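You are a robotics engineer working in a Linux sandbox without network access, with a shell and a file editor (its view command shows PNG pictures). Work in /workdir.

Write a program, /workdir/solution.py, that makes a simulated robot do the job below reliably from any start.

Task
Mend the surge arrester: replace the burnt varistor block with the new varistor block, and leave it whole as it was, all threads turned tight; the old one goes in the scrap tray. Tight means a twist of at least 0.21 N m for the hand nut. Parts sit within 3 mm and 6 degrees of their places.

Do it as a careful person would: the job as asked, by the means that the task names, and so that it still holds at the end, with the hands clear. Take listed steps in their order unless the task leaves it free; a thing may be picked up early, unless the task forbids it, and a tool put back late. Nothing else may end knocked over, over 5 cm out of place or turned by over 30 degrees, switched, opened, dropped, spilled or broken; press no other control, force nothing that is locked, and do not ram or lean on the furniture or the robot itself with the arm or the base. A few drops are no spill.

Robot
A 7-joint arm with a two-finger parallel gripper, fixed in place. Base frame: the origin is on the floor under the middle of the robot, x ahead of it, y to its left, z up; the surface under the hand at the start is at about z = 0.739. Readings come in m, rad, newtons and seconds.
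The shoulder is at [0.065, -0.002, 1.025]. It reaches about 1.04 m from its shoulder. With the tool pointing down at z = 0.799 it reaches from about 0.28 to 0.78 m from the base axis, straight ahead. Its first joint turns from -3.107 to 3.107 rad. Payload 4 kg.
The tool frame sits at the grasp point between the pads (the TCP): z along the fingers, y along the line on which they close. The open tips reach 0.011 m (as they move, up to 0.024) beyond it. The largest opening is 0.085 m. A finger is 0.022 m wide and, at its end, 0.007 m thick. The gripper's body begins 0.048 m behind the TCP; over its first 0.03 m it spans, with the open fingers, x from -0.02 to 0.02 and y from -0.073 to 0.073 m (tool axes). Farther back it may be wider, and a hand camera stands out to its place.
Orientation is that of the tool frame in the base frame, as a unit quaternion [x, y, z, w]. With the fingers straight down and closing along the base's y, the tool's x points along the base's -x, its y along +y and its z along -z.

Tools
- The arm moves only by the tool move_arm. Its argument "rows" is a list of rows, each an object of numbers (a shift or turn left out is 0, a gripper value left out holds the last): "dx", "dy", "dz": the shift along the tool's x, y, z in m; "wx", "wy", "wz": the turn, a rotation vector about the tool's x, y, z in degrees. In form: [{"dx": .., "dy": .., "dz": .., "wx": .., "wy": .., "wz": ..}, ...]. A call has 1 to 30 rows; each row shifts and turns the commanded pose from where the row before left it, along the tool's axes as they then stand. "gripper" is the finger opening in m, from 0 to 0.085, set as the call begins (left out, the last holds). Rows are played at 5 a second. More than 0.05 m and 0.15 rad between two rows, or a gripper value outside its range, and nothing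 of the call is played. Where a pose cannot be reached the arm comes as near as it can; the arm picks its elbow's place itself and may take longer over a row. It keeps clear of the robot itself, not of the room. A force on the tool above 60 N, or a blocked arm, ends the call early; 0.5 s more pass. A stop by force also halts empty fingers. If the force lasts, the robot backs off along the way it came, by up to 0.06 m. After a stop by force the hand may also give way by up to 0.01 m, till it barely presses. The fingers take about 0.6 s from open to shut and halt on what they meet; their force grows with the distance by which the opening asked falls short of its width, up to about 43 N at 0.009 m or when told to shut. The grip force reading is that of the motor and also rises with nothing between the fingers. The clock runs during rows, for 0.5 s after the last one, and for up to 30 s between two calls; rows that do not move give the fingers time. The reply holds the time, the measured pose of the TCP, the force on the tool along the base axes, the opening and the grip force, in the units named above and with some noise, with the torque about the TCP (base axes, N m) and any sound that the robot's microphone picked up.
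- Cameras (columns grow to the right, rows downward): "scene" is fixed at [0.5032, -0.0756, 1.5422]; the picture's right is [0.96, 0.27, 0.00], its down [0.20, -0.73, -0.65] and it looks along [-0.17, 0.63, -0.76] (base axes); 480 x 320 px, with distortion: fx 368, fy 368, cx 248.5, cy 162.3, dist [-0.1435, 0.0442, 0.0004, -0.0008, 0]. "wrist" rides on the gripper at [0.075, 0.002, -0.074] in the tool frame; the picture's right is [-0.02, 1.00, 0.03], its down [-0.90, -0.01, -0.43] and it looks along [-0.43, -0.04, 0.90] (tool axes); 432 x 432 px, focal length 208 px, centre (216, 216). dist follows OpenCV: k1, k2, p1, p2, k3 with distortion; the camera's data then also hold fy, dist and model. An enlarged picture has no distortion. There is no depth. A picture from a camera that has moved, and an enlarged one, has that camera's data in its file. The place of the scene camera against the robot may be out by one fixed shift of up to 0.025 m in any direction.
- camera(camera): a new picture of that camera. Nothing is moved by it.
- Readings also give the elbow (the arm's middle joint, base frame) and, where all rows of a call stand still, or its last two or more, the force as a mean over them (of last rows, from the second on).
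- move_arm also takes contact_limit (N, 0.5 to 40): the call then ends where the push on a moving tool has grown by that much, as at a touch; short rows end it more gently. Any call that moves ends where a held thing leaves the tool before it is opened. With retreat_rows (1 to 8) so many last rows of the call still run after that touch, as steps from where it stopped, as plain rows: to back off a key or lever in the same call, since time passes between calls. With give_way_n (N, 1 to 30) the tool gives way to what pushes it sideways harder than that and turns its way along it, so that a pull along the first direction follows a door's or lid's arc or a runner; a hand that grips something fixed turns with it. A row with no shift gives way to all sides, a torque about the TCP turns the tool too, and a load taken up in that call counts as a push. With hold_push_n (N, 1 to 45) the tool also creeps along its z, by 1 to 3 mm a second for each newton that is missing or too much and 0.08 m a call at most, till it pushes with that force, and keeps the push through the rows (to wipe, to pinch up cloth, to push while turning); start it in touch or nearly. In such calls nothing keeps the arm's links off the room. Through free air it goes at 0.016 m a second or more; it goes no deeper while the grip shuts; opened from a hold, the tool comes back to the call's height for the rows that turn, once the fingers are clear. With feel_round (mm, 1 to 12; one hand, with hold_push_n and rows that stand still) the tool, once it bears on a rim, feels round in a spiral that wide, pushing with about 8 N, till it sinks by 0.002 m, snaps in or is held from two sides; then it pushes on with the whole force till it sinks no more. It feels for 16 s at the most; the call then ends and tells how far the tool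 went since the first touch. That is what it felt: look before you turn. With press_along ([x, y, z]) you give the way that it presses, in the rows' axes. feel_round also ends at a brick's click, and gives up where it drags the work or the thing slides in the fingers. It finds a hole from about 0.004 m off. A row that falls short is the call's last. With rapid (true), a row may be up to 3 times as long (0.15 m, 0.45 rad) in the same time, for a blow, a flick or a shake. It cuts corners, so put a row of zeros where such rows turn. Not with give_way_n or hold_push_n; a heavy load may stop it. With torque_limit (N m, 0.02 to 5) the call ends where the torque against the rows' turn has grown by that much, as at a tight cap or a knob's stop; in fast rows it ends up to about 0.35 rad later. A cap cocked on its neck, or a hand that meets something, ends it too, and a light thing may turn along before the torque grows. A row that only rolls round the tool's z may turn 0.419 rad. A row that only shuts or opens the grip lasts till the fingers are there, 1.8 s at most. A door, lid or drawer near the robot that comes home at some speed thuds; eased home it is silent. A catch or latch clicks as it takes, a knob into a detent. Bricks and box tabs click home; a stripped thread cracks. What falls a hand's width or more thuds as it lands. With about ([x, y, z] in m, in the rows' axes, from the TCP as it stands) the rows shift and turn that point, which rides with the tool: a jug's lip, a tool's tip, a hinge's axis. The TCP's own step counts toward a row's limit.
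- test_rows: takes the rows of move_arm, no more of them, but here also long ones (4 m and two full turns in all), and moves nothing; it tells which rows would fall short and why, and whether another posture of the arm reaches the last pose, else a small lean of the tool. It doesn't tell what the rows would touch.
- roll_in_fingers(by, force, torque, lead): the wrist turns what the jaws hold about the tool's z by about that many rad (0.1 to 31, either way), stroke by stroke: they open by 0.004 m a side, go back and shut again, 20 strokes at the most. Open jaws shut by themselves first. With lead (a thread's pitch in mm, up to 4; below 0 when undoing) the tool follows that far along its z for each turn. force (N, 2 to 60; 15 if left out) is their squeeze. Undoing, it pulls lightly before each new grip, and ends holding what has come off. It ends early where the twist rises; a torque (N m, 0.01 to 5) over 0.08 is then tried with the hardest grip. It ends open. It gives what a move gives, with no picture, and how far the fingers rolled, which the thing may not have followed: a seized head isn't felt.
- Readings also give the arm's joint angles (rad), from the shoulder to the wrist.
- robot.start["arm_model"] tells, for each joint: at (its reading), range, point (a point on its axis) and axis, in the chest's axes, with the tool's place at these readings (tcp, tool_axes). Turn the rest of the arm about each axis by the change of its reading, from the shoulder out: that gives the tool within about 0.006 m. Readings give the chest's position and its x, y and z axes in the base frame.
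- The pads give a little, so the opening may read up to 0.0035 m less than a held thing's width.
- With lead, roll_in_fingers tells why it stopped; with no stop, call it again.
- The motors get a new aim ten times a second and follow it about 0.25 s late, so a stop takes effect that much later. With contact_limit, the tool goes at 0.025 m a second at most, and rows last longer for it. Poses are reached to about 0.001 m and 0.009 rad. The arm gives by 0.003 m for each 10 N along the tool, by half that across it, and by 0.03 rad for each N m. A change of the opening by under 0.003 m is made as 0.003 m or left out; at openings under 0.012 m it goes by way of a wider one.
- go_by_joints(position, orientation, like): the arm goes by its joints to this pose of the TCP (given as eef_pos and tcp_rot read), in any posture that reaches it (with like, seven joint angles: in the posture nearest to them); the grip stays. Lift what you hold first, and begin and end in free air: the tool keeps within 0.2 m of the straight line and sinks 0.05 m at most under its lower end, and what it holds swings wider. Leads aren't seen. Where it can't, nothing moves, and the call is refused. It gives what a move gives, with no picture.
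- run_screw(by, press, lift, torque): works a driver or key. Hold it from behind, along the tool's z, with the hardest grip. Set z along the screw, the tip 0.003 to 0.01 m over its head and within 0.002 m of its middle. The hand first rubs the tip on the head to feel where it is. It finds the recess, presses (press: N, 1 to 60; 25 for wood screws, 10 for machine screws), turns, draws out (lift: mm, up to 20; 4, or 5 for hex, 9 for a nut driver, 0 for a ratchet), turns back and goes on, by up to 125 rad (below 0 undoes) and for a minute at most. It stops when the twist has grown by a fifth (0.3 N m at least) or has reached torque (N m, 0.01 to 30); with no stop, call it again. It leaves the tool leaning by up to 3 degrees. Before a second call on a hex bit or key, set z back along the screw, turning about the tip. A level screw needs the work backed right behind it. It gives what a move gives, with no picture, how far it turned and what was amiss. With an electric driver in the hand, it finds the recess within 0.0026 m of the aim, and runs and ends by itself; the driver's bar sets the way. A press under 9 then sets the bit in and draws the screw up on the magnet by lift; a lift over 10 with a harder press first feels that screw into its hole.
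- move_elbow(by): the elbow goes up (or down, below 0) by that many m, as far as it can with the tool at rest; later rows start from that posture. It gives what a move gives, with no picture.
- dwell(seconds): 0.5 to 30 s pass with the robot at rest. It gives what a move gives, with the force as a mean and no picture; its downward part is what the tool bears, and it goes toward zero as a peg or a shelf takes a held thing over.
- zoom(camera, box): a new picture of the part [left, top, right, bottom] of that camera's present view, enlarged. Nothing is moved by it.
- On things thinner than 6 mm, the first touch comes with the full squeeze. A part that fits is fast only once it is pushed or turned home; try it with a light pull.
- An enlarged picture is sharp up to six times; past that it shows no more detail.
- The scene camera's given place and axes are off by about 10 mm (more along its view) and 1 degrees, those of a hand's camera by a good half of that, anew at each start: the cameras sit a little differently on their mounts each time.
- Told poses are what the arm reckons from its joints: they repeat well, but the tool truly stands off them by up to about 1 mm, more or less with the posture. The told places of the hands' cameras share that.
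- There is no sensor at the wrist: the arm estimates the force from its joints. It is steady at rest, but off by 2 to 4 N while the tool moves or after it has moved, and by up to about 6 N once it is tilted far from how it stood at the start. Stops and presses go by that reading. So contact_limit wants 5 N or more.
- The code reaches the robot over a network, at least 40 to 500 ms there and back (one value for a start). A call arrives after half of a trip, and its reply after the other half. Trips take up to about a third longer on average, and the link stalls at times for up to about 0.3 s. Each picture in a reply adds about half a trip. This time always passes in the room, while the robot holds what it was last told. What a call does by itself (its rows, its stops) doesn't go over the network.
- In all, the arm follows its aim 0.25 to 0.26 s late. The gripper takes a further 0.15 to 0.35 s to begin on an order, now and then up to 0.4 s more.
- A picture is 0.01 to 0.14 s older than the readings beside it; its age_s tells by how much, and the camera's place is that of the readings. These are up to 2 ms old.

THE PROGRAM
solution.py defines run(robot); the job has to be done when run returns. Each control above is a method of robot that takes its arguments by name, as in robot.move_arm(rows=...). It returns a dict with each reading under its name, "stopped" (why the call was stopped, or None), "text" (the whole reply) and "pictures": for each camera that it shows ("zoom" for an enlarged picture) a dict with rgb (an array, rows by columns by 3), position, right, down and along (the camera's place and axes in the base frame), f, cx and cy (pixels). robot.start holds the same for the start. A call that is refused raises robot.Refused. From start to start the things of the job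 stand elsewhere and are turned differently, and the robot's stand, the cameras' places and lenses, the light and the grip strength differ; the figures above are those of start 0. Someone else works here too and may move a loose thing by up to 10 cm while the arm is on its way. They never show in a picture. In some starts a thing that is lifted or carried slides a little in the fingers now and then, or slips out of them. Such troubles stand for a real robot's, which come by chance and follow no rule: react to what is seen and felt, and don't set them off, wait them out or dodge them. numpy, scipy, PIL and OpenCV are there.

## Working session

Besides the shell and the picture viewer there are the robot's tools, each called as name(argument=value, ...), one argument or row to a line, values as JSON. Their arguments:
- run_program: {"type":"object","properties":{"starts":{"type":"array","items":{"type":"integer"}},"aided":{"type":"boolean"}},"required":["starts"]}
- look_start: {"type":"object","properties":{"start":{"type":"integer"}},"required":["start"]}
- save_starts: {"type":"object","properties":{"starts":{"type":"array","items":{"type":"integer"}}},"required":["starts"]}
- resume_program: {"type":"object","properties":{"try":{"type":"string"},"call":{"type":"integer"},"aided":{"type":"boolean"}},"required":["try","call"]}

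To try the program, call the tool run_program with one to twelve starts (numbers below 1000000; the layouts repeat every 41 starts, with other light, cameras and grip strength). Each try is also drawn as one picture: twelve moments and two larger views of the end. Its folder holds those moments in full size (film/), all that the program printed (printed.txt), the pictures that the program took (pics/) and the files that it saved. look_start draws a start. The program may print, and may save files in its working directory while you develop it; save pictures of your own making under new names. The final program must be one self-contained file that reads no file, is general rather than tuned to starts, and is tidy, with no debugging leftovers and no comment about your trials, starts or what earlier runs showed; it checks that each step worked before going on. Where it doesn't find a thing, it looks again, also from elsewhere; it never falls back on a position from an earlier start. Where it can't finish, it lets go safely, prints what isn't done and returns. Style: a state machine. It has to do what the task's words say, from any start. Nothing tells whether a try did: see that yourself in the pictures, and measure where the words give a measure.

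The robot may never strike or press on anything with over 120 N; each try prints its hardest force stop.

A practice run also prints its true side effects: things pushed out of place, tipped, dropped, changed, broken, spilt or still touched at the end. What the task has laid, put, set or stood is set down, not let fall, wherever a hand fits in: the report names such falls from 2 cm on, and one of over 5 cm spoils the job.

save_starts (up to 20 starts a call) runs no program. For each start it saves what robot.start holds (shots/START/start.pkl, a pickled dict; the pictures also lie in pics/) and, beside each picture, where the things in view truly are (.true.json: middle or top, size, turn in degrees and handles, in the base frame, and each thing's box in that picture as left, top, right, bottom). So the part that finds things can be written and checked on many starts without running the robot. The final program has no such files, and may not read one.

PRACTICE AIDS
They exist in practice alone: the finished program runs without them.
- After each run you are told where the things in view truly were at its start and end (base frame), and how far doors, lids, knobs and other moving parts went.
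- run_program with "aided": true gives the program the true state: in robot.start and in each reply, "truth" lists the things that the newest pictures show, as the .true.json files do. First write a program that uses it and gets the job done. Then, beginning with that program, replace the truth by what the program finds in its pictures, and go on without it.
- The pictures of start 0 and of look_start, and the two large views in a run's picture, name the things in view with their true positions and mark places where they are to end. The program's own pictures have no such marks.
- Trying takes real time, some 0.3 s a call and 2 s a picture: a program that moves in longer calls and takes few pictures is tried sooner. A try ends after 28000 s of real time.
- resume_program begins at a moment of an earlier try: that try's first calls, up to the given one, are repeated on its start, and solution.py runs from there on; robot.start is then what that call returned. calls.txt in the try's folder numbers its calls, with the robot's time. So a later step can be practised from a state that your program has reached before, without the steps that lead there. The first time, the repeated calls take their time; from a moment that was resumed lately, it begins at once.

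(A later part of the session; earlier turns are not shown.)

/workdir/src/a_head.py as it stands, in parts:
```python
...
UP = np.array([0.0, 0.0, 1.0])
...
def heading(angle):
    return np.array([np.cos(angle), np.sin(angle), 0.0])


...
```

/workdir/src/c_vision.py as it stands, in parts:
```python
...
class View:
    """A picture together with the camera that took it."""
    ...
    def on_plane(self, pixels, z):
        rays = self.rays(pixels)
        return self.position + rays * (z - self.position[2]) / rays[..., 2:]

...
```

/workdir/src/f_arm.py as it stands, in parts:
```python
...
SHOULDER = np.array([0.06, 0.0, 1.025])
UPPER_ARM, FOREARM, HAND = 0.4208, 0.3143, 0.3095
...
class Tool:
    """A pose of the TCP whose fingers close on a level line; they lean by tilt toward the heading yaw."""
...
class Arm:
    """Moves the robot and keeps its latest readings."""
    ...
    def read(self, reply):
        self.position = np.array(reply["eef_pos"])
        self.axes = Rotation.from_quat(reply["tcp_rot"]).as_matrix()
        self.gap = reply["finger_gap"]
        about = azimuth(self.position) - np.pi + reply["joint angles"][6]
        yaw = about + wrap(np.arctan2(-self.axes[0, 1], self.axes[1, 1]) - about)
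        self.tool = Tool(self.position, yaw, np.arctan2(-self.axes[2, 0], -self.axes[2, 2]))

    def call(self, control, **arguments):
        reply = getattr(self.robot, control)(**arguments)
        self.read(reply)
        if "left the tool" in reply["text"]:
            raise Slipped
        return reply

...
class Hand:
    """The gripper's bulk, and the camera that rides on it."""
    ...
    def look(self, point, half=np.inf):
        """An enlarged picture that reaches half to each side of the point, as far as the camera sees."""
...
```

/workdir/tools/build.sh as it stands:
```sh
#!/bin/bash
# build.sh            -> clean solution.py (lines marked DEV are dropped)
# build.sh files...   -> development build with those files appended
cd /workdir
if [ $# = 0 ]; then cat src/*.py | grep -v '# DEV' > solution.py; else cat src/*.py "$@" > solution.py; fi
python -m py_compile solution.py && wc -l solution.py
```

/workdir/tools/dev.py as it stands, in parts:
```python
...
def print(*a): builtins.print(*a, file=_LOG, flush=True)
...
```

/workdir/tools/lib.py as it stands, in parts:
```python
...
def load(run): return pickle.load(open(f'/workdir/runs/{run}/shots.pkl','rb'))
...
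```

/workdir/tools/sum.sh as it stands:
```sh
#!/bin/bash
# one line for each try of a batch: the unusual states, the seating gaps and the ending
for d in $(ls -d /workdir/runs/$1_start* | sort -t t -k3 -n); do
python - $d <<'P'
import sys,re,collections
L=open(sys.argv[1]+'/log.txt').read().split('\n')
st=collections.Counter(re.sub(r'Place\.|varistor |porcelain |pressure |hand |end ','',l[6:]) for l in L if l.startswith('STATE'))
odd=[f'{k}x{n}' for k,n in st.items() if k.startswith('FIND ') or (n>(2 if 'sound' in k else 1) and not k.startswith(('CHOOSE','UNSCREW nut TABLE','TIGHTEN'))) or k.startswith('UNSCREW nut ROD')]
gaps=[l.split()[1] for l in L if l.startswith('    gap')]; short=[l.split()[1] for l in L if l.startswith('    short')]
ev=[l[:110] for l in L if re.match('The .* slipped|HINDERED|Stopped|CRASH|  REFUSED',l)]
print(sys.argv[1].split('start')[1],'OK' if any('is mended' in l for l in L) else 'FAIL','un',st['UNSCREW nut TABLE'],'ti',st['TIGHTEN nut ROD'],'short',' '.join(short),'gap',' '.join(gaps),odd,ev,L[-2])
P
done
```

```bash
cd /workdir && tools/sum.sh 016; grep -v "move_arm" runs/016_start141/log.txt | cut -c1-160 | head -70; cat tools/sh.py; rm -f v/a.png; python tools/sh.py v/a.png 6 260 'SURVEY|MEASURE' 016_start141
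```

```text
124 OK un 3 ti 4 short -0.0 -0.4 -0.1 -0.8 0.5 7.9 gap 0.1 -0.5 0.1 -0.9 0.4 -0.4 [] [] CPU 39
126 OK un 3 ti 3 short 0.2 -0.3 0.1 -0.6 0.4 6.6 gap -0.6 -0.2 0.5 -0.8 0.5 -0.2 [] [] CPU 37
128 OK un 4 ti 4 short 0.2 -0.2 -0.1 -0.0 0.2 9.4 gap -0.1 -0.3 0.2 -0.3 0.3 0.2 [] [] CPU 39
130 OK un 4 ti 4 short -0.0 -0.2 -0.5 0.2 -0.7 -0.0 8.3 gap -0.5 0.1 -0.4 0.7 -0.5 0.3 -0.1 ['PICK_UP sound block RODx3', 'FIND sound block RODx1'] [] CPU 48
132 OK un 4 ti 3 short -0.4 -0.5 -0.6 -0.4 7.1 gap -0.7 -0.4 -0.4 0.2 -0.6 ['PICK_UP disc TABLEx2', 'LIFT disc TABLEx2', 'SET_DOWN disc TABLEx2', 'FIND disc TABLEx1', 'PICK_UP housing RODx2', 'FIND housing RODx1'] ['The pressure disc slipped out of the fingers.'] CPU 51
133 OK un 3 ti 3 short -0.4 -0.6 0.1 -0.3 -0.0 4.9 gap -0.4 -0.3 -0.1 -0.8 0.2 -0.8 ['PICK_UP plate TABLEx2', 'LIFT plate TABLEx2', 'FIND plate TABLEx1'] ['The end plate slipped out of the fingers.'] CPU 40
134 OK un 3 ti 3 short -0.0 -0.8 0.1 -0.5 0.3 5.4 gap -0.1 -0.6 -0.3 -0.9 0.4 -0.3 [] [] CPU 39
135 OK un 3 ti 3 short -0.3 0.0 0.6 0.7 5.4 gap 0.1 0.1 -0.4 0.3 0.1 [] [] CPU 36
137 OK un 4 ti 4 short 0.3 -0.2 -0.6 -0.5 -0.1 7.5 gap -0.0 -0.9 0.4 -0.6 -0.2 -0.5 [] [] CPU 37
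139 OK un 4 ti 3 short -0.1 -0.7 0.1 -0.5 0.2 7.7 gap -0.7 -0.3 0.0 -0.9 0.5 -0.8 [] [] CPU 39
141 FAIL un 0 ti 0 short  gap  ['MAP  Nonex13'] ['  REFUSED go_by_joints it found no way there; nothing moved', 'HINDERED', 'HINDERED', 'HINDERED', 'HINDERED', 'HINDERED', 'HINDERED', 'HINDERED', 'HINDERED', 'HINDERED', 'HINDERED', 'HINDERED', 'HINDERED', 'Stopped, as the step MAP keeps failing. Not done: the burnt block is not in the scrap tray.'] CPU 66
142 OK un 2 ti 3 short -0.3 -0.5 -0.7 -0.3 -0.4 0.0 6.3 gap -0.6 -0.6 -0.6 -0.5 -1.1 0.1 -0.6 ['PICK_UP sound block RODx3', 'FIND sound block RODx1'] [] CPU 52
STATE SURVEY  None
  REFUSED go_by_joints it found no way there; nothing moved
  5 pic 0 inf
STATE MEASURE  None
  7 pic 1 0.05
  9 pic 2 0.04
  11 pic 3 0.04
  13 pic 4 0.04
  15 pic 5 0.04
  17 pic 6 0.04
  19 pic 7 0.04
  21 pic 8 0.04
  23 pic 9 0.04
CAL [-0.0001 -0.0017 -0.0003] [0.0025 0.0026 0.0004] [0.0174 0.6039 0.8744] 0.09 0.52 0.9924999999999969
STATE MAP  None
  25 pic 10 inf
MAP [0.0174 0.6039 0.7356] Rectangle(centre=array([0.3419, 0.5804, 0.7356]), yaw=np.float64(0.3217505727567366), half=array([0.0715, 0.0585])) Rectangle(centre=
HINDERED
STATE MAP  None
  30 pic 11 inf
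MAP [0.0174 0.6039 0.7356] Rectangle(centre=array([0.3426, 0.5802, 0.7356]), yaw=np.float64(0.30805280342699576), half=array([0.0716, 0.0586])) Rectangle(centre
HINDERED
STATE MAP  None
  35 pic 12 inf
MAP [0.0174 0.6039 0.7356] Rectangle(centre=array([0.3426, 0.5801, 0.7356]), yaw=np.float64(0.3080527701374821), half=array([0.0718, 0.0586])) Rectangle(centre=
HINDERED
STATE MAP  None
  40 pic 13 inf
MAP [0.0174 0.6039 0.7356] Rectangle(centre=array([0.3428, 0.5802, 0.7356]), yaw=np.float64(0.31099829288213704), half=array([0.0718, 0.0585])) Rectangle(centre
HINDERED
STATE MAP  None
  45 pic 14 inf
MAP [0.0174 0.6039 0.7356] Rectangle(centre=array([0.3425, 0.5803, 0.7356]), yaw=np.float64(0.30587886502916406), half=array([0.072 , 0.0582])) Rectangle(centre
HINDERED
STATE MAP  None
  50 pic 15 inf
MAP [0.0174 0.6039 0.7356] Rectangle(centre=array([0.3427, 0.5802, 0.7356]), yaw=np.float64(0.31099829288213704), half=array([0.0719, 0.0585])) Rectangle(centre
HINDERED
STATE MAP  None
  55 pic 16 inf
MAP [0.0174 0.6039 0.7356] Rectangle(centre=array([0.343 , 0.5801, 0.7356]), yaw=np.float64(0.3217505727567366), half=array([0.0718, 0.0585])) Rectangle(centre=
HINDERED
STATE MAP  None
  60 pic 17 inf
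MAP [0.0174 0.6039 0.7356] Rectangle(centre=array([0.3426, 0.5801, 0.7356]), yaw=np.float64(0.30587886502916406), half=array([0.0718, 0.0583])) Rectangle(centre
HINDERED
STATE MAP  None
  65 pic 18 inf
MAP [0.0174 0.6039 0.7356] Rectangle(centre=array([0.3426, 0.5801, 0.7356]), yaw=np.float64(0.30587886502916406), half=array([0.072 , 0.0583])) Rectangle(centre
HINDERED
STATE MAP  None
  70 pic 19 inf
MAP [0.0174 0.6039 0.7356] Rectangle(centre=array([0.3426, 0.5802, 0.7356]), yaw=np.float64(0.30587886502916406), half=array([0.0718, 0.0584])) Rectangle(centre
HINDERED
STATE MAP  None
  75 pic 20 inf
MAP [0.0174 0.6039 0.7356] Rectangle(centre=array([0.343 , 0.5801, 0.7356]), yaw=np.float64(0.32175053946722293), half=array([0.0718, 0.0585])) Rectangle(centre
HINDERED
STATE MAP  None
  80 pic 21 inf
MAP [0.0174 0.6039 0.7356] Rectangle(centre=array([0.3429, 0.58  , 0.7356]), yaw=np.float64(0.3136206410285108), half=array([0.0718, 0.0583])) Rectangle(centre=
HINDERED
STATE MAP  None
Stopped, as the step MAP keeps failing. Not done: the burnt block is not in the scrap tray.
CPU 66
import sys,pickle,re,numpy as np,cv2
# sh.py out cols size regex runs...
out,cols,size,rx=sys.argv[1],int(sys.argv[2]),int(sys.argv[3]),sys.argv[4]
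ims=[]
for r in sys.argv[5:]:
    for i,s in enumerate(pickle.load(open(f'/workdir/runs/{r}/shots.pkl','rb'))):
        if re.search(rx,f"{i}:{s['tag']}"):
            im=s['pic']['rgb']; k=size/max(im.shape[:2]); im=cv2.resize(np.ascontiguousarray(im),None,fx=k,fy=k,interpolation=cv2.INTER_AREA)
            t=np.zeros((size,size,3),np.uint8); t[:im.shape[0],:im.shape[1]]=im[:size,:size]
            cv2.putText(t,f"{r.split('start')[1]} {i} {s['tag'][:24]}",(2,12),0,0.42,(255,255,0),1); ims.append(t)
while len(ims)%cols: ims.append(ims[0]*0)
cv2.imwrite(out,np.vstack([np.hstack(ims[i:i+cols]) for i in range(0,len(ims),cols)])[:,:,::-1])
```

View /workdir/v/a.png

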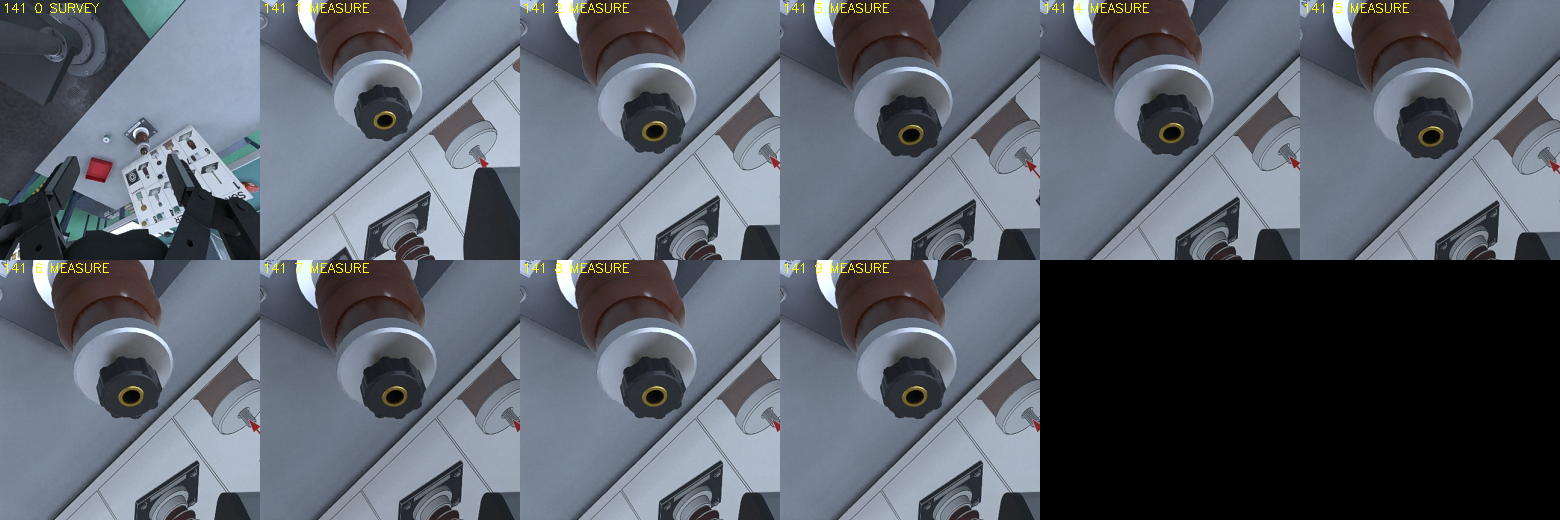

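```bash
cd /workdir && head -22 runs/016_start141/log.txt | cut -c1-420; for f in runs/01[1-6]*/log.txt; do grep -m1 -A1 "^STATE SURVEY" $f | tail -1 | sed 's/.* q //' | cut -c1-60 | tr '\n' ' '; echo $f | cut -d/ -f2; done | awk '{k=$NF; sub(/.*start/,"",k); if(!s[k%41]++ || k==141) print}'; ls shots | wc -l; grep -l REFUSED runs/*/log.txt
```

```text
STATE SURVEY  None
  2 move_arm 1 {'gripper': 0.085} t 1.1 p [-0.2217, 0.3037, 1.148] F [0.0, 0.1, 0.2] g 0.0853 q [2.4, 0.24, 0.12, 1.25, -0.03, 1.65, 0.86]  
  REFUSED go_by_joints it found no way there; nothing moved
  4 move_arm 12  t 5.8 p [-0.1076, 0.4232, 1.1403] F [-1.1, -0.7, -0.6] g 0.0853 q [2.61, 0.45, 1.09, 1.18, -0.35, 1.7, 2.22]  ["out of reach, approached as far as the arm can: row 7 (row 7: the arm would meet the robot's body; short by 0.025 m and 0.105 rad)"]
  5 pic 0 inf
STATE MEASURE  None
  6 move_arm 10  t 8.1 p [-0.0652, 0.4663, 1.0963] F [-1.5, -0.2, 0.1] g 0.0853 q [2.53, 0.67, 1.42, 1.21, -0.65, 1.74, 2.4]  ["out of reach, approached as far as the arm can: row 3 (row 3: the arm would meet the robot's body; short by 0.035 m and 0.07 rad)"]
  7 pic 1 0.05
  8 move_arm 7  t 10.1 p [-0.0551, 0.492, 1.0648] F [-0.3, 0.3, -0.9] g 0.0853 q [2.55, 0.81, 1.56, 1.25, -0.76, 1.69, 2.4]  ["out of reach, approached as far as the arm can: row 2 (row 2: the arm would meet the robot's body; short by 0.033 m and 0.087 rad)"]
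  9 pic 2 0.04
  10 move_arm 7  t 11.4 p [-0.0552, 0.4918, 1.0652] F [-0.4, 0.4, -0.9] g 0.0853 q [2.55, 0.81, 1.56, 1.25, -0.76, 1.69, 2.4]  ["out of reach, approached as far as the arm can: row 1 (row 1: the arm would meet the robot's body; short by 0.035 m and 0.122 rad)"]
  11 pic 3 0.04
  12 move_arm 18  t 12.8 p [-0.0544, 0.4927, 1.0636] F [-0.4, -0.2, -0.4] g 0.0853 q [2.54, 0.81, 1.56, 1.25, -0.76, 1.7, 2.39]  ["out of reach, approached as far as the arm can: row 1 (row 1: the arm would meet the robot's body; short by 0.011 m and 0.105 rad)"]
  13 pic 4 0.04
  14 move_arm 8  t 14.2 p [-0.0539, 0.4934, 1.0628] F [-0.9, -0.6, 0.0] g 0.0853 q [2.54, 0.82, 1.56, 1.25, -0.76, 1.69, 2.39]  ["out of reach, approached as far as the arm can: row 1 (row 1: the arm would meet the robot's body; short by 0.028 m and 0.105 rad)"]
  15 pic 5 0.04
  16 move_arm 7  t 15.6 p [-0.0539, 0.4934, 1.0629] F [-0.9, -0.4, 0.1] g 0.0853 q [2.54, 0.82, 1.56, 1.25, -0.76, 1.69, 2.39]  ["out of reach, approached as far as the arm can: row 1 (row 1: the arm would meet the robot's body; short by 0.034 m and 0.07 rad)"]
  17 pic 6 0.04
  18 move_arm 7  t 17.1 p [-0.0539, 0.4934, 1.0629] F [-1.0, -0.4, -0.1] g 0.0853 q [2.54, 0.82, 1.56, 1.25, -0.76, 1.69, 2.39]  ["out of reach, approached as far as the arm can: row 1 (row 1: the arm would meet the robot's body; short by 0.035 m and 0.07 rad)"]
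  19 pic 7 0.04
  20 move_arm 7  t 18.4 p [-0.0539, 0.4934, 1.0629] F [-0.9, -0.4, 0.0] g 0.0853 q [2.54, 0.82, 1.56, 1.25, -0.76, 1.69, 2.39]  ["out of reach, approached as far as the arm can: row 1 (row 1: the arm would meet the robot's body; short by 0.037 m and 0.07 rad)"]
  21 pic 8 0.04
[1.16, 0.3, -0.02, 1.43, 0.0, 1.42, 1.96]   011_start0
[1.23, 0.31, -0.01, 1.45, 0.0, 1.38, 1.9]   011_start1
[-0.91, 0.67, -1.53, 1.49, 0.67, 1.61, 2.56]   011_start14
[0.9, 0.06, -0.04, 1.57, 0.0, 1.51, 2.2]   011_start3
[1.56, 0.13, 0.02, 1.36, -0.0, 1.65, 1.6]   011_start7
[1.68, 0.36, 0.08, 1.38, -0.03, 1.4, 1.54]   011_start9
[0.65, 0.24, -0.04, 1.32, 0.01, 1.59, 2.44]   012_start10
[0.8, 0.59, 1.62, 1.57, -0.59, 1.6, -2.34]   012_start11
[0.47, 0.19, -0.27, 1.55, 0.05, 1.41, 2.4]   012_start12
[-0.36, 0.02, 0.17, 1.45, -0.0, 1.67, -2.61]   012_start13
[1.64, 0.14, 0.01, 1.36, -0.0, 1.63, 1.5]   012_start2
[-0.59, 0.24, 0.21, 1.22, -0.05, 1.69, -2.35]   012_start4
[-0.22, 0.23, 0.5, 1.38, -0.11, 1.56, -2.44]   012_start5
[-0.21, 0.01, 0.15, 1.48, 0.0, 1.65, -2.77]   012_start6
[1.86, -0.57, 1.15, 1.5, 0.54, 1.85, 2.53]   012_start8
[1.57, 0.28, -0.0, 1.41, 0.0, 1.45, 1.57]   014_start15
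[1.93, -0.46, 1.24, 1.57, 0.44, 1.71, 2.48]   014_start16
[-0.18, 0.6, -0.87, 1.18, 0.44, 1.55, 2.54]   014_start17
[0.8, 0.26, -0.06, 1.41, 0.02, 1.48, 2.27]   014_start18
[1.07, 0.07, -0.01, 1.52, 0.0, 1.55, 2.06]   014_start19
[2.4, 0.24, 0.12, 1.25, -0.03, 1.65, 0.86]   016_start141
20
runs/009_start18/log.txt
runs/014_start18/log.txt
runs/016_start141/log.txt
```

```bash
cd /workdir && for r in 016_start141 014_start18 009_start18; do cut -c1-200 runs/$r/pics/000_scene.json; echo; done; grep -h -B2 -A3 REFUSED runs/014_start18/log.txt runs/009_start18/log.txt | cut -c1-260; grep -c "robot's body" runs/*/log.txt | grep -v ':0'; python - <<'P'
import glob,json,numpy as np
s={}
for f in sorted(glob.glob('runs/*/pics/000_scene.json')):
    k=int(f.split('start')[1].split('/')[0].split('_')[0])%41; s[k]=json.load(open(f))['position']
for k in sorted(s): print(k,np.round(s[k],2),round(np.linalg.norm(np.array(s[k])-[.06,0,1.025]),2),end=' | ')
P
```

```text
{"position": [-0.0467, 0.3079, 1.7527], "right": [0.811, -0.5851, 0.0], "down": [-0.5558, -0.7703, -0.3125], "along": [0.1829, 0.2535, -0.9499], "f": 406.6, "cx": 250.2, "cy": 154.3, "fy": 406.8, "dis

{"position": [0.194, 0.2032, 1.7069], "right": [0.9849, 0.1733, 0.0], "down": [0.1609, -0.9143, -0.3718], "along": [-0.0644, 0.3662, -0.9283], "f": 394.7, "cx": 247.3, "cy": 160.2, "fy": 394.4, "dist"

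{"position": [0.194, 0.2032, 1.7069], "right": [0.9849, 0.1733, 0.0], "down": [0.1609, -0.9143, -0.3718], "along": [-0.0644, 0.3662, -0.9283], "f": 394.7, "cx": 247.3, "cy": 160.2, "fy": 394.4, "dist"

STATE SURVEY  None
  2 move_arm 1 {'gripper': 0.085} t 1.1 p [0.334, 0.3159, 1.0927] F [0.1, 0.1, 0.0] g 0.0852 q [0.8, 0.26, -0.06, 1.41, 0.02, 1.48, 2.27]  
  REFUSED go_by_joints it found no way there; nothing moved
  4 move_arm 12  t 4.9 p [-0.0146, 0.5421, 1.1337] F [1.8, -0.5, -0.3] g 0.0852 q [1.52, 0.56, -0.47, 0.87, 0.3, 1.68, 2.52]  
  5 pic 0 inf
STATE MEASURE  None
--
  2 move_arm 1 {'gripper': 0.085} t 1.1 p [0.334, 0.3159, 1.0927] F [0.1, 0.1, 0.0] g 0.0852 q [0.8, 0.26, -0.06, 1.41, 0.02, 1.48, 2.27]  
  REFUSED go_by_joints it found no way there; nothing moved
  4 move_arm 12  t 4.9 p [-0.0134, 0.5451, 1.1331] F [2.3, -0.5, 0.2] g 0.0852 q [1.51, 0.51, -0.48, 0.96, 0.33, 1.57, 2.5]  
  5 pic 0 None
  6 move_arm 12  t 8.4 p [0.0791, 0.6201, 0.9466] F [0.2, 0.6, 0.9] g 0.0852 q [1.46, 0.84, -0.2, 0.91, 0.16, 1.4, 1.58]  
runs/016_start141/log.txt:34
0 [0.23 0.18 1.71] 0.72 | 1 [0.02 0.34 1.71] 0.76 | 2 [-0.01  0.26  1.7 ] 0.73 | 3 [0.3  0.22 1.73] 0.78 | 4 [ 0.31 -0.18  1.68] 0.73 | 5 [0.25 0.09 1.75] 0.75 | 6 [0.28 0.11 1.71] 0.73 | 7 [0.09 0.31 1.72] 0.76 | 8 [0.29 0.33 1.71] 0.79 | 9 [0.15 0.28 1.79] 0.82 | 10 [0.27 0.22 1.68] 0.72 | 11 [0.13 0.32 1.66] 0.71 | 12 [ 0.37 -0.07  1.73] 0.78 | 13 [0.15 0.34 1.52] 0.61 | 14 [0.28 0.39 1.66] 0.78 | 15 [0.21 0.26 1.74] 0.78 | 16 [0.03 0.45 1.98] 1.06 | 17 [0.23 0.1  1.68] 0.68 | 18 [-0.05  0.31  1.75] 0.8 | 19 [-0.27  0.47  1.46] 0.72 | 
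```

View /workdir/runs/016_start141/film.png

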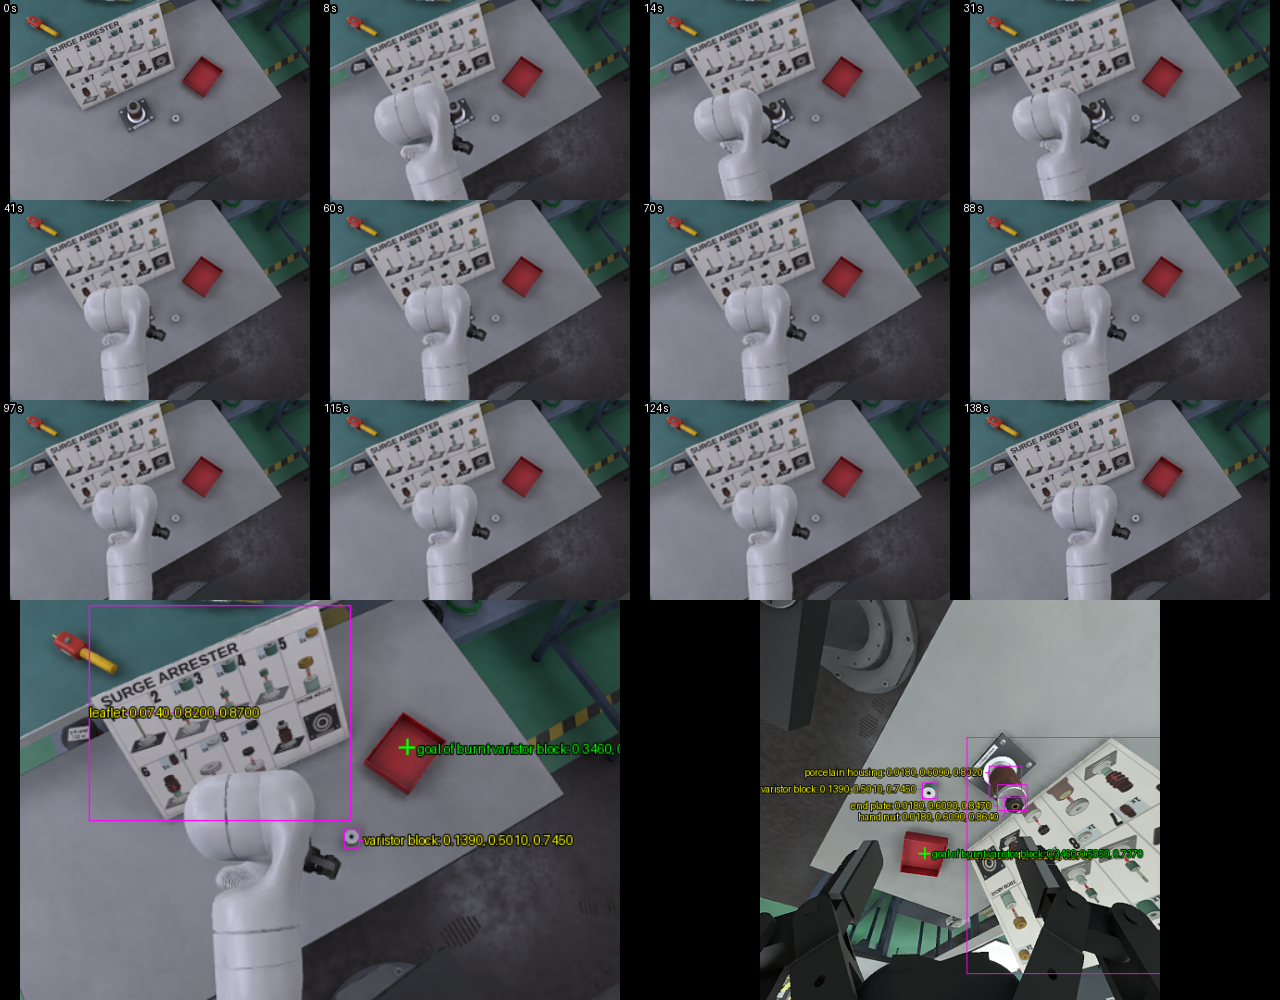

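```bash
cd /workdir && rm -f v/a.png; python - <<'P'
import cv2,numpy as np,glob
fs=['runs/016_start141/pics/000_wrist.png',sorted(glob.glob('runs/016_start141/pics/*zoom.png'))[0],sorted(glob.glob('runs/016_start141/pics/*zoom.png'))[-1],'runs/014_start18/pics/000_wrist.png',sorted(glob.glob('runs/014_start18/pics/*zoom.png'))[0],'runs/014_start18/pics/000_scene.png']+[f'runs/016_start{k}/pics/000_wrist.png' for k in (124,126,128,130,132,133)]
ims=[]
for f in fs:
    i=cv2.resize(cv2.imread(f),(432,432)); i=(255*(i/255)**0.6).astype(np.uint8); cv2.putText(i,f[5:],(5,425),0,.5,(0,255,255),1); ims.append(i)
cv2.imwrite('v/a.png',np.vstack([np.hstack(ims[i:i+4]) for i in (0,4,8)]))
P
```

```text
(no output)
```

View /workdir/v/a.png

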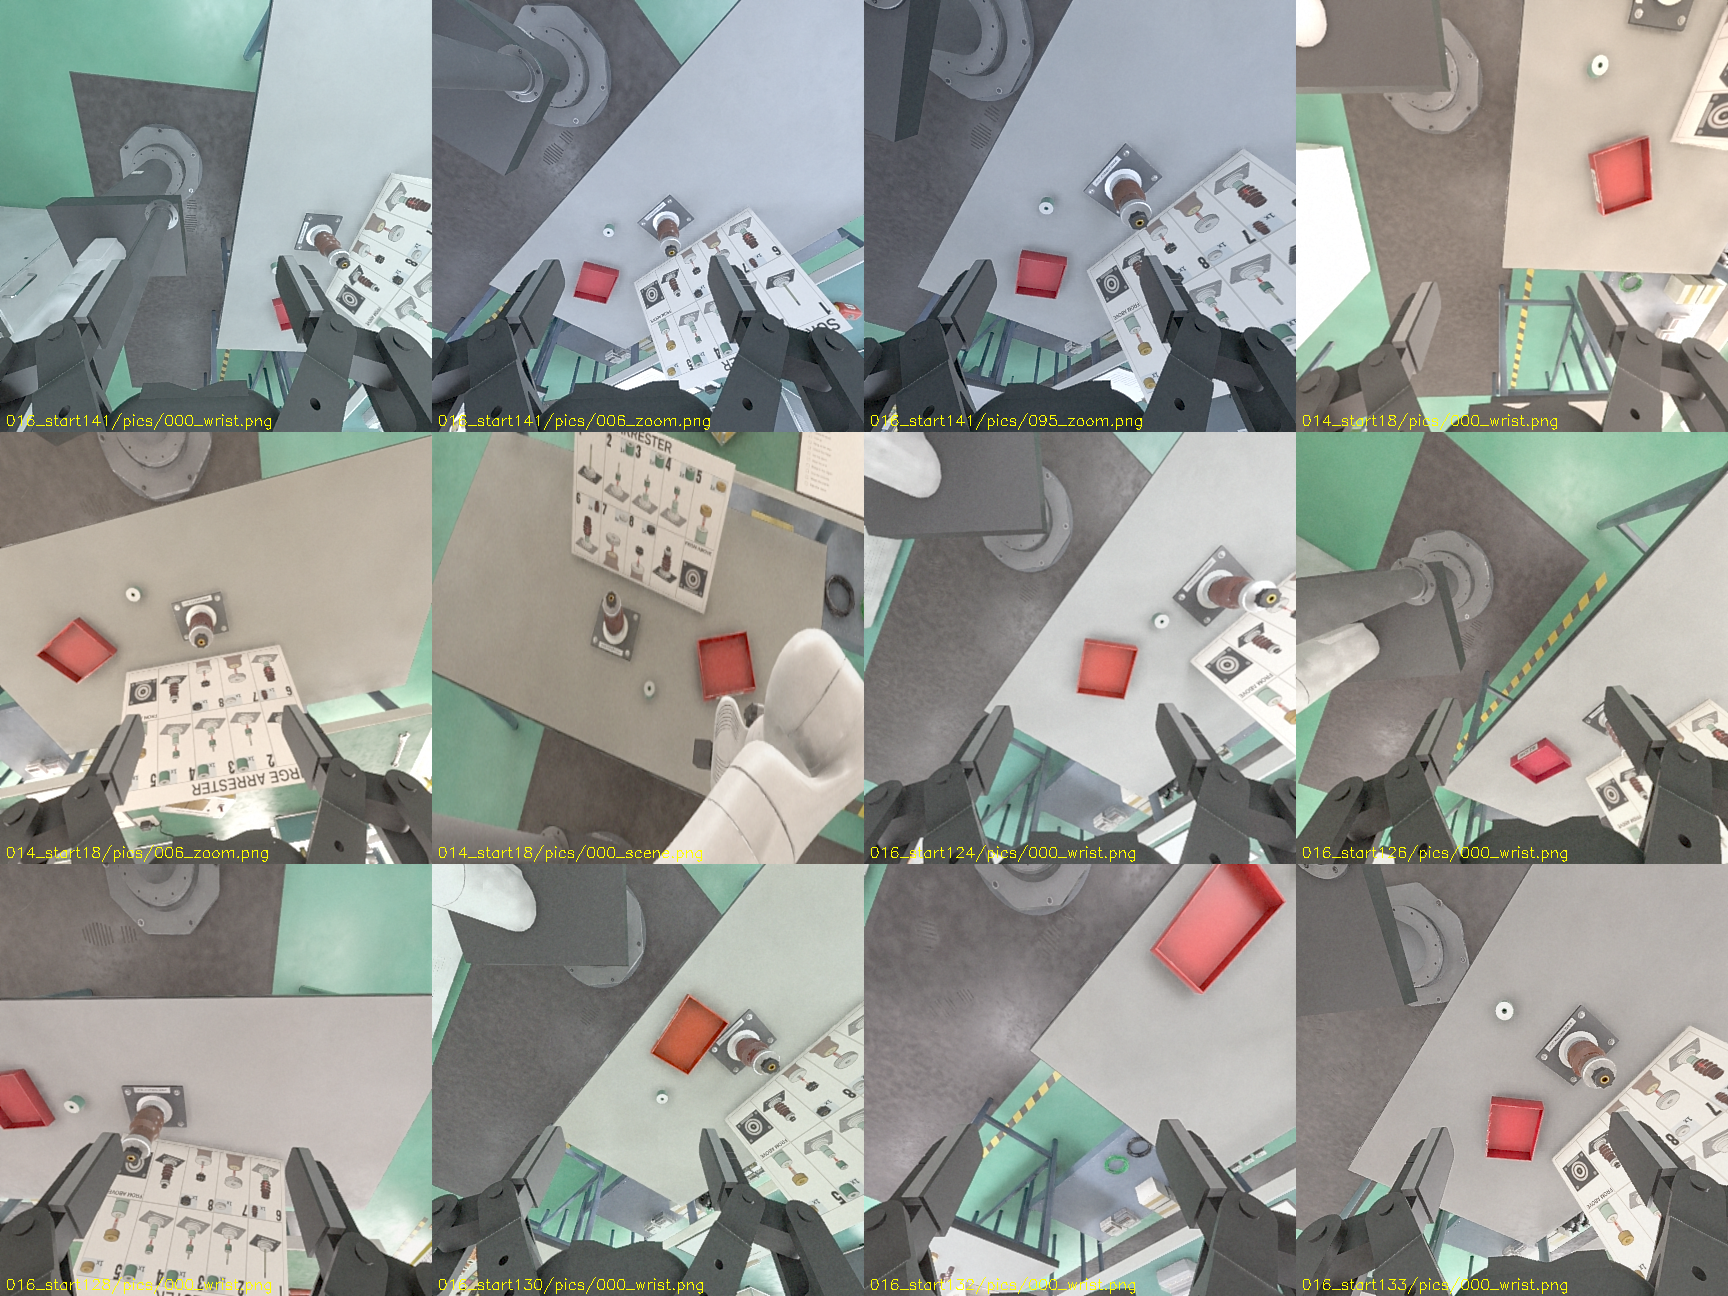

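```bash
cd /workdir && cat >> tools/lib.py <<'P'
import json
def pview(run,name):
    j=json.load(open(f'/workdir/runs/{run}/pics/{name}.json')); j['rgb']=cv2.imread(f'/workdir/runs/{run}/pics/{name}.png')[:,:,::-1]; return View(j)
P
python - <<'P'
exec(open('/workdir/tools/lib.py').read())
a=pview('016_start141','000_wrist'); b=pview('016_start141','006_zoom'); c=pview('016_start126','000_wrist')
for z in (0.7,0.72,0.74,0.76): print(z,a.on_plane(np.array([162.,213]),z)*1000,b.on_plane(np.array([90.,78]),z)*1000,c.on_plane(np.array([122.,148]),z)*1000)
s=pickle.load(open('shots/18/start.pkl','rb')); print(s.keys()); print(s['text'][:1500]); print(s['arm_model'])
P
for f in runs/01[1-6]*/log.txt; do python - $f <<'P'
import re,sys,numpy as np
q=np.array([eval(m) for m in re.findall(r' q (\[[^\]]*\])',open(sys.argv[1]).read())]); 
print(sys.argv[1].split('start')[1][:-8],q[0,0],q[2:,0].min(),q[2:,0].max(),abs(q[2:,2]).max(),end=' | ')
P
done
```

```text
0.7 [-40.32 155.53 700.  ] [-41.22 153.46 700.  ] [-52.63 161.87 700.  ]
0.72 [-50.26 161.31 720.  ] [-46.45 161.93 720.  ] [-53.8  171.65 720.  ]
0.74 [-60.21 167.1  740.  ] [-51.67 170.4  740.  ] [-54.97 181.44 740.  ]
0.76 [-70.15 172.89 760.  ] [-56.9  178.87 760.  ] [-56.14 191.22 760.  ]
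dict_keys(['stopped', 'text', 'clock', 'eef_pos', 'tcp_rot', 'force', 'moment', 'finger_gap', 'grasp_force', 'joint angles', 'elbow', 'chest position', 'chest axes', 'pictures', 'arm_model'])
clock: 0.0
eef_pos: [0.334, 0.3159, 1.0927]
tcp_rot: [0.002, 1.0, -0.001, 0.0]
force: [0.0, 0.0, 0.0]
moment: [0.0, 0.0, 0.0]
finger_gap: 0.0852
grasp_force: 0.1
joint angles: [0.805, 0.257, -0.065, 1.41, 0.017, 1.477, 2.267]
elbow: [0.137, 0.073, 1.4318]
chest position: [-0.0, -0.0, 1.0249]
chest axes: [[1.0, 0.0, 0.0], [0.0, 1.0, 0.0], [0.0, 0.0, 1.0]]
{'at': [0.80547, 0.25569, -0.06528, 1.41075, 0.01745, 1.47637, 2.26736], 'range': [[-3.05433, 3.05433], [-2.19911, 2.19911], [-3.05433, 3.05433], [0.03491, 2.53073], [-3.05433, 3.05433], [-2.04204, 2.04204], [-3.05433, 3.05433]], 'point': [[0.06, 0.0, -0.1284], [0.0639, -0.0037, 0.0], [0.1053, 0.0302, 0.2035], [0.1373, 0.0727, 0.4072], [0.2662, 0.2355, 0.3875], [0.3341, 0.3162, 0.3774], [0.334, 0.3161, 0.21]], 'axis': [[0.0, 0.0, 1.0], [-0.7212, 0.6928, 0.0], [-0.1752, -0.1824, -0.9675], [-0.7634, 0.6458, 0.0165], [-0.6417, -0.761, 0.095], [-0.7645, 0.6446, -0.0009], [-0.0002, 0.0011, 1.0]], 'slides': [False, False, False, False, False, False, False], 'tcp': [0.334, 0.316, 0.0679], 'tool_axes': [[-1.0, 0.0039, -0.0002], [0.0039, 1.0, -0.0011], [0.0002, -0.0011, -1.0]]}
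0 1.16 0.39 1.43 0.84 | 1 1.23 0.3 1.46 0.84 | 14 -0.91 0.34 0.94 0.62 | 3 0.9 0.49 1.37 0.7 | 7 1.56 0.12 1.4 1.09 | 9 1.68 0.65 1.42 0.72 | 10 0.65 0.16 1.58 0.96 | 11 0.8 -0.18 1.26 1.01 | 12 0.47 -0.74 0.32 0.79 | 13 -0.36 -0.58 0.55 0.74 | 14 -0.91 0.04 0.96 0.7 | 2 1.64 0.43 1.66 0.93 | 3 0.9 0.49 1.38 0.68 | 4 -0.59 -0.87 0.22 0.76 | 5 -0.22 -0.46 1.24 0.81 | 6 -0.21 -0.61 0.54 0.94 | 8 1.86 -0.26 0.63 0.7 | 9 1.68 0.46 1.42 0.67 | 11 0.8 -0.18 1.26 1.01 | 13 -0.36 -0.57 0.54 0.75 | 2 1.64 0.42 1.67 0.89 | 7 1.56 0.12 1.4 0.93 | 15 1.57 0.53 1.44 0.87 | 16 1.93 0.25 1.31 0.67 | 17 -0.18 -0.66 1.26 1.32 | 18 0.8 0.9 1.88 0.89 | 19 1.07 0.16 1.9 1.55 | 41 1.3 0.38 1.44 0.95 | 45 -0.15 -1.03 0.22 0.76 | 51 1.17 0.58 1.85 0.96 | 124 0.84 0.31 1.5 0.83 | 126 1.7 0.49 1.37 0.68 | 128 0.58 -0.46 0.57 0.73 | 130 0.87 0.34 1.44 0.94 | 132 -0.12 0.37 1.43 0.83 | 133 1.19 0.18 1.57 0.96 | 134 0.46 -0.18 1.25 1.02 | 135 0.06 -0.5 0.32 0.7 | 137 0.17 -0.11 0.91 0.71 | 139 0.59 0.12 1.1 0.66 | 141 2.4 2.52 2.55 1.63 | 142 1.25 0.17 1.64 0.88 | 
```

```bash
cd /workdir && cat > tools/x_mast.py <<'P'

def _run(robot):
    arm = Arm(robot); hand = Hand(arm)
    def planar(q1, q2, q4, q6):
        a = np.cumsum([q2, q4, q6]); L = np.array([UPPER_ARM, FOREARM, HAND])
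        return Tool(SHOULDER + heading(q1) * (L @ np.sin(a)) + UP * (L @ np.cos(a)), q1 - np.pi, a[2] - np.pi)
    def go(q1, q2, q4, q6):
        g = planar(q1, q2, q4, q6); print('GO', q1, q2, q4, q6, g.position)
        try: arm.call("go_by_joints", position=g.position.tolist(), like=[q1, q2, 0., q4, 0., q6, 0.], orientation=Rotation.from_matrix(g.axes).as_quat().tolist())
        except robot.Refused: pass
    go(2.4, 0.05, 1.15, 1.5); hand.look(SHOULDER)
    go(1.0, 0.05, 1.15, 1.5); hand.look(SHOULDER)
    go(1.0, 0.05, 0.6, 2.0); hand.look(SHOULDER)
    for q1 in (1.3, 1.4, 1.5, 1.6, 1.7, 1.8): go(q1, 0.5, 1.1, 1.5)
    go(1.0, 0.05, 1.15, 1.5)
    go(2.8, 0.05, 1.15, 1.5)
    go(2.8, 0.5, 1.1, 1.5)
    go(1.0, 0.5, 1.1, 1.5)
    go(1.0, 0.05, 1.15, 1.5)
    go(-1.0, 0.05, 1.15, 1.5)
    go(-2.1, 0.05, 1.15, 1.5)
    go(-2.1, 0.05, 0.6, 2.0); hand.look(SHOULDER)
    go(-2.1, 0.5, 0.7, 1.5)
P
tools/build.sh tools/dev.py tools/x_mast.py
```

```text
1516 solution.py
```

run_program(
  starts=[141],
  aided=true,
)

```text
start 141: the program ran to its end; ended at 34 s after 23 calls; force stops 0; side effects: none; picture: runs/017_start141/film.png
truly, at the start (base frame, m): varistor block middle [0.139, 0.501, 0.745], turned 67.0 degrees; porcelain housing middle [0.018, 0.609, 0.802], turned -6.0 degrees; end plate middle [0.018, 0.609, 0.847], turned -6.0 degrees; hand nut middle [0.018, 0.609, 0.864], turned 88.0 degrees; scrap tray top [0.346, 0.585, 0.737], turned 18.0 degrees
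truly, at the end (base frame, m): varistor block middle [0.139, 0.501, 0.745], turned 67.0 degrees; porcelain housing middle [0.018, 0.609, 0.802], turned -6.0 degrees; end plate middle [0.018, 0.609, 0.847], turned -6.0 degrees; hand nut middle [0.018, 0.609, 0.864], turned 88.0 degrees; scrap tray top [0.346, 0.585, 0.737], turned 18.0 degrees
```

save_starts(
  starts=[59,100,182,223,264,305,346,387,428,469,166,207,248,289,330,371,173,214,255,296],
)

```text
shots/59: start.pkl, pics/000_scene.true.json, pics/000_wrist.true.json
shots/100: start.pkl, pics/000_scene.true.json, pics/000_wrist.true.json
shots/182: start.pkl, pics/000_scene.true.json, pics/000_wrist.true.json
shots/223: start.pkl, pics/000_scene.true.json, pics/000_wrist.true.json
shots/264: start.pkl, pics/000_scene.true.json, pics/000_wrist.true.json
shots/305: start.pkl, pics/000_scene.true.json, pics/000_wrist.true.json
shots/346: start.pkl, pics/000_scene.true.json, pics/000_wrist.true.json
shots/387: start.pkl, pics/000_scene.true.json, pics/000_wrist.true.json
shots/428: start.pkl, pics/000_scene.true.json, pics/000_wrist.true.json
shots/469: start.pkl, pics/000_scene.true.json, pics/000_wrist.true.json
shots/166: start.pkl, pics/000_scene.true.json, pics/000_wrist.true.json
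shots/207: start.pkl, pics/000_scene.true.json, pics/000_wrist.true.json
shots/248: start.pkl, pics/000_scene.true.json, pics/000_wrist.true.json
shots/289: start.pkl, pics/000_scene.true.json, pics/000_wrist.true.json
shots/330: start.pkl, pics/000_scene.true.json, pics/000_wrist.true.json
shots/371: start.pkl, pics/000_scene.true.json, pics/000_wrist.true.json
shots/173: start.pkl, pics/000_scene.true.json, pics/000_wrist.true.json
shots/214: start.pkl, pics/000_scene.true.json, pics/000_wrist.true.json
shots/255: start.pkl, pics/000_scene.true.json, pics/000_wrist.true.json
shots/296: start.pkl, pics/000_scene.true.json, pics/000_wrist.true.json
```

```bash
cd /workdir && sed 's/ F \[.*\] g / /' runs/017_start141/log.txt | cut -c1-170; python - <<'P'
import pickle,glob,numpy as np
for f in sorted(glob.glob('shots/*/start.pkl'),key=lambda f:int(f.split('/')[1])):
    k=int(f.split('/')[1])
    if k>40:
        s=pickle.load(open(f,'rb')); p=s['eef_pos']; print(k,k%41,round(np.arctan2(p[1],p[0]-.06),2),round(p[2],2),np.round(s['joint angles'][:4],2))
P
rm -f v/a.png; python tools/sh.py v/a.png 4 400 '.' 017_start141
```

```text
GO 2.4 0.05 1.15 1.5 [-0.2691  0.3014  1.2794]
  REFUSED go_by_joints it found no way there; nothing moved
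  2 pic 0 inf
GO 1.0 0.05 1.15 1.5 [0.3011 0.3755 1.2794]
  REFUSED go_by_joints it found no way there; nothing moved
  3 pic 1 inf
GO 1.0 0.05 0.6 2.0 [0.2531 0.3007 1.4226]
  REFUSED go_by_joints it found no way there; nothing moved
  4 pic 2 inf
GO 1.3 0.5 1.1 1.5 [0.2014 0.5095 1.0759]
  REFUSED go_by_joints it found no way there; nothing moved
GO 1.4 0.5 1.1 1.5 [0.1499 0.5211 1.0759]
  REFUSED go_by_joints it found no way there; nothing moved
GO 1.5 0.5 1.1 1.5 [0.0974 0.5275 1.0759]
  REFUSED go_by_joints it found no way there; nothing moved
GO 1.6 0.5 1.1 1.5 [0.0446 0.5286 1.0759]
  REFUSED go_by_joints it found no way there; nothing moved
GO 1.7 0.5 1.1 1.5 [-0.0081  0.5244  1.0759]
  REFUSED go_by_joints it found no way there; nothing moved
GO 1.8 0.5 1.1 1.5 [-0.0601  0.5149  1.0759]
  REFUSED go_by_joints it found no way there; nothing moved
GO 1.0 0.05 1.15 1.5 [0.3011 0.3755 1.2794]
  REFUSED go_by_joints it found no way there; nothing moved
GO 2.8 0.05 1.15 1.5 [-0.3605  0.1495  1.2794]
  5 go_by_joints 0  t 6.1 p [-0.3606, 0.1493, 1.2796] 0.0853 q [2.71, 0.06, -0.09, 1.14, 0.01, 1.51, -0.0]  
GO 2.8 0.5 1.1 1.5 [-0.4382  0.1771  1.0759]
  6 go_by_joints 0  t 8.2 p [-0.4383, 0.1775, 1.0754] 0.0853 q [2.75, 0.5, -0.08, 1.1, 0.04, 1.5, -0.02]  
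GO 1.0 0.5 1.1 1.5 [0.3457 0.445  1.0759]
  REFUSED go_by_joints it found no way there; nothing moved
GO 1.0 0.05 1.15 1.5 [0.3011 0.3755 1.2794]
  REFUSED go_by_joints it found no way there; nothing moved
GO -1.0 0.05 1.15 1.5 [ 0.3011 -0.3755  1.2794]
  7 go_by_joints 0  t 25.4 p [0.3013, -0.3756, 1.2792] 0.0853 q [-0.86, 0.04, 0.15, 1.16, -0.01, 1.49, 0.02]  
GO -2.1 0.05 1.15 1.5 [-0.1653 -0.3852  1.2794]
  8 go_by_joints 0  t 29.2 p [-0.1657, -0.3849, 1.2792] 0.0853 q [-1.86, 0.04, 0.26, 1.16, -0.02, 1.5, 0.02]  
GO -2.1 0.05 0.6 2.0 [-0.1204 -0.3085  1.4226]
  9 go_by_joints 0  t 31.6 p [-0.1205, -0.3079, 1.4232] 0.0853 q [-2.05, 0.05, 0.07, 0.6, -0.02, 2.0, 0.01]  
  10 pic 3 inf
GO -2.1 0.5 0.7 1.5 [-0.2565 -0.5412  1.2284]
  11 go_by_joints 0  t 34.2 p [-0.2564, -0.5411, 1.2276] 0.0853 q [-2.08, 0.5, 0.05, 0.71, -0.03, 1.5, 0.01]  
CPU 0
59 18 1.58 1.13 [ 1.53  0.14 -0.06  1.42]
100 18 1.28 1.14 [ 1.25  0.1  -0.03  1.47]
166 2 1.96 1.07 [ 1.26  0.33 -0.95  1.53]
173 9 1.0 1.14 [ 1.    0.06 -0.    1.5 ]
182 18 2.01 1.05 [ 1.61  0.5  -0.67  1.3 ]
207 2 0.98 1.11 [ 0.97  0.06 -0.    1.58]
214 9 1.17 1.11 [ 1.16  0.08 -0.01  1.57]
223 18 0.81 1.13 [ 0.79  0.04 -0.02  1.55]
248 2 2.14 1.14 [ 1.36  0.52 -1.42  1.27]
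255 9 1.73 1.13 [ 1.72  0.16 -0.02  1.42]
264 18 0.72 1.11 [ 0.68  0.24 -0.04  1.39]
289 2 0.94 1.12 [0.94 0.25 0.   1.34]
296 9 1.02 1.13 [1.04 0.2  0.03 1.37]
305 18 1.91 1.11 [ 1.33  0.26 -0.76  1.43]
330 2 1.26 1.09 [ 1.25  0.32 -0.01  1.33]
346 18 2.02 1.11 [ 1.3   0.35 -1.05  1.39]
371 2 1.16 1.07 [ 1.14  0.3  -0.03  1.44]
387 18 1.54 1.08 [ 1.51  0.3  -0.04  1.41]
428 18 1.11 1.07 [ 1.07  0.21 -0.04  1.56]
469 18 0.73 1.11 [0.73 0.34 0.01 1.23]
```

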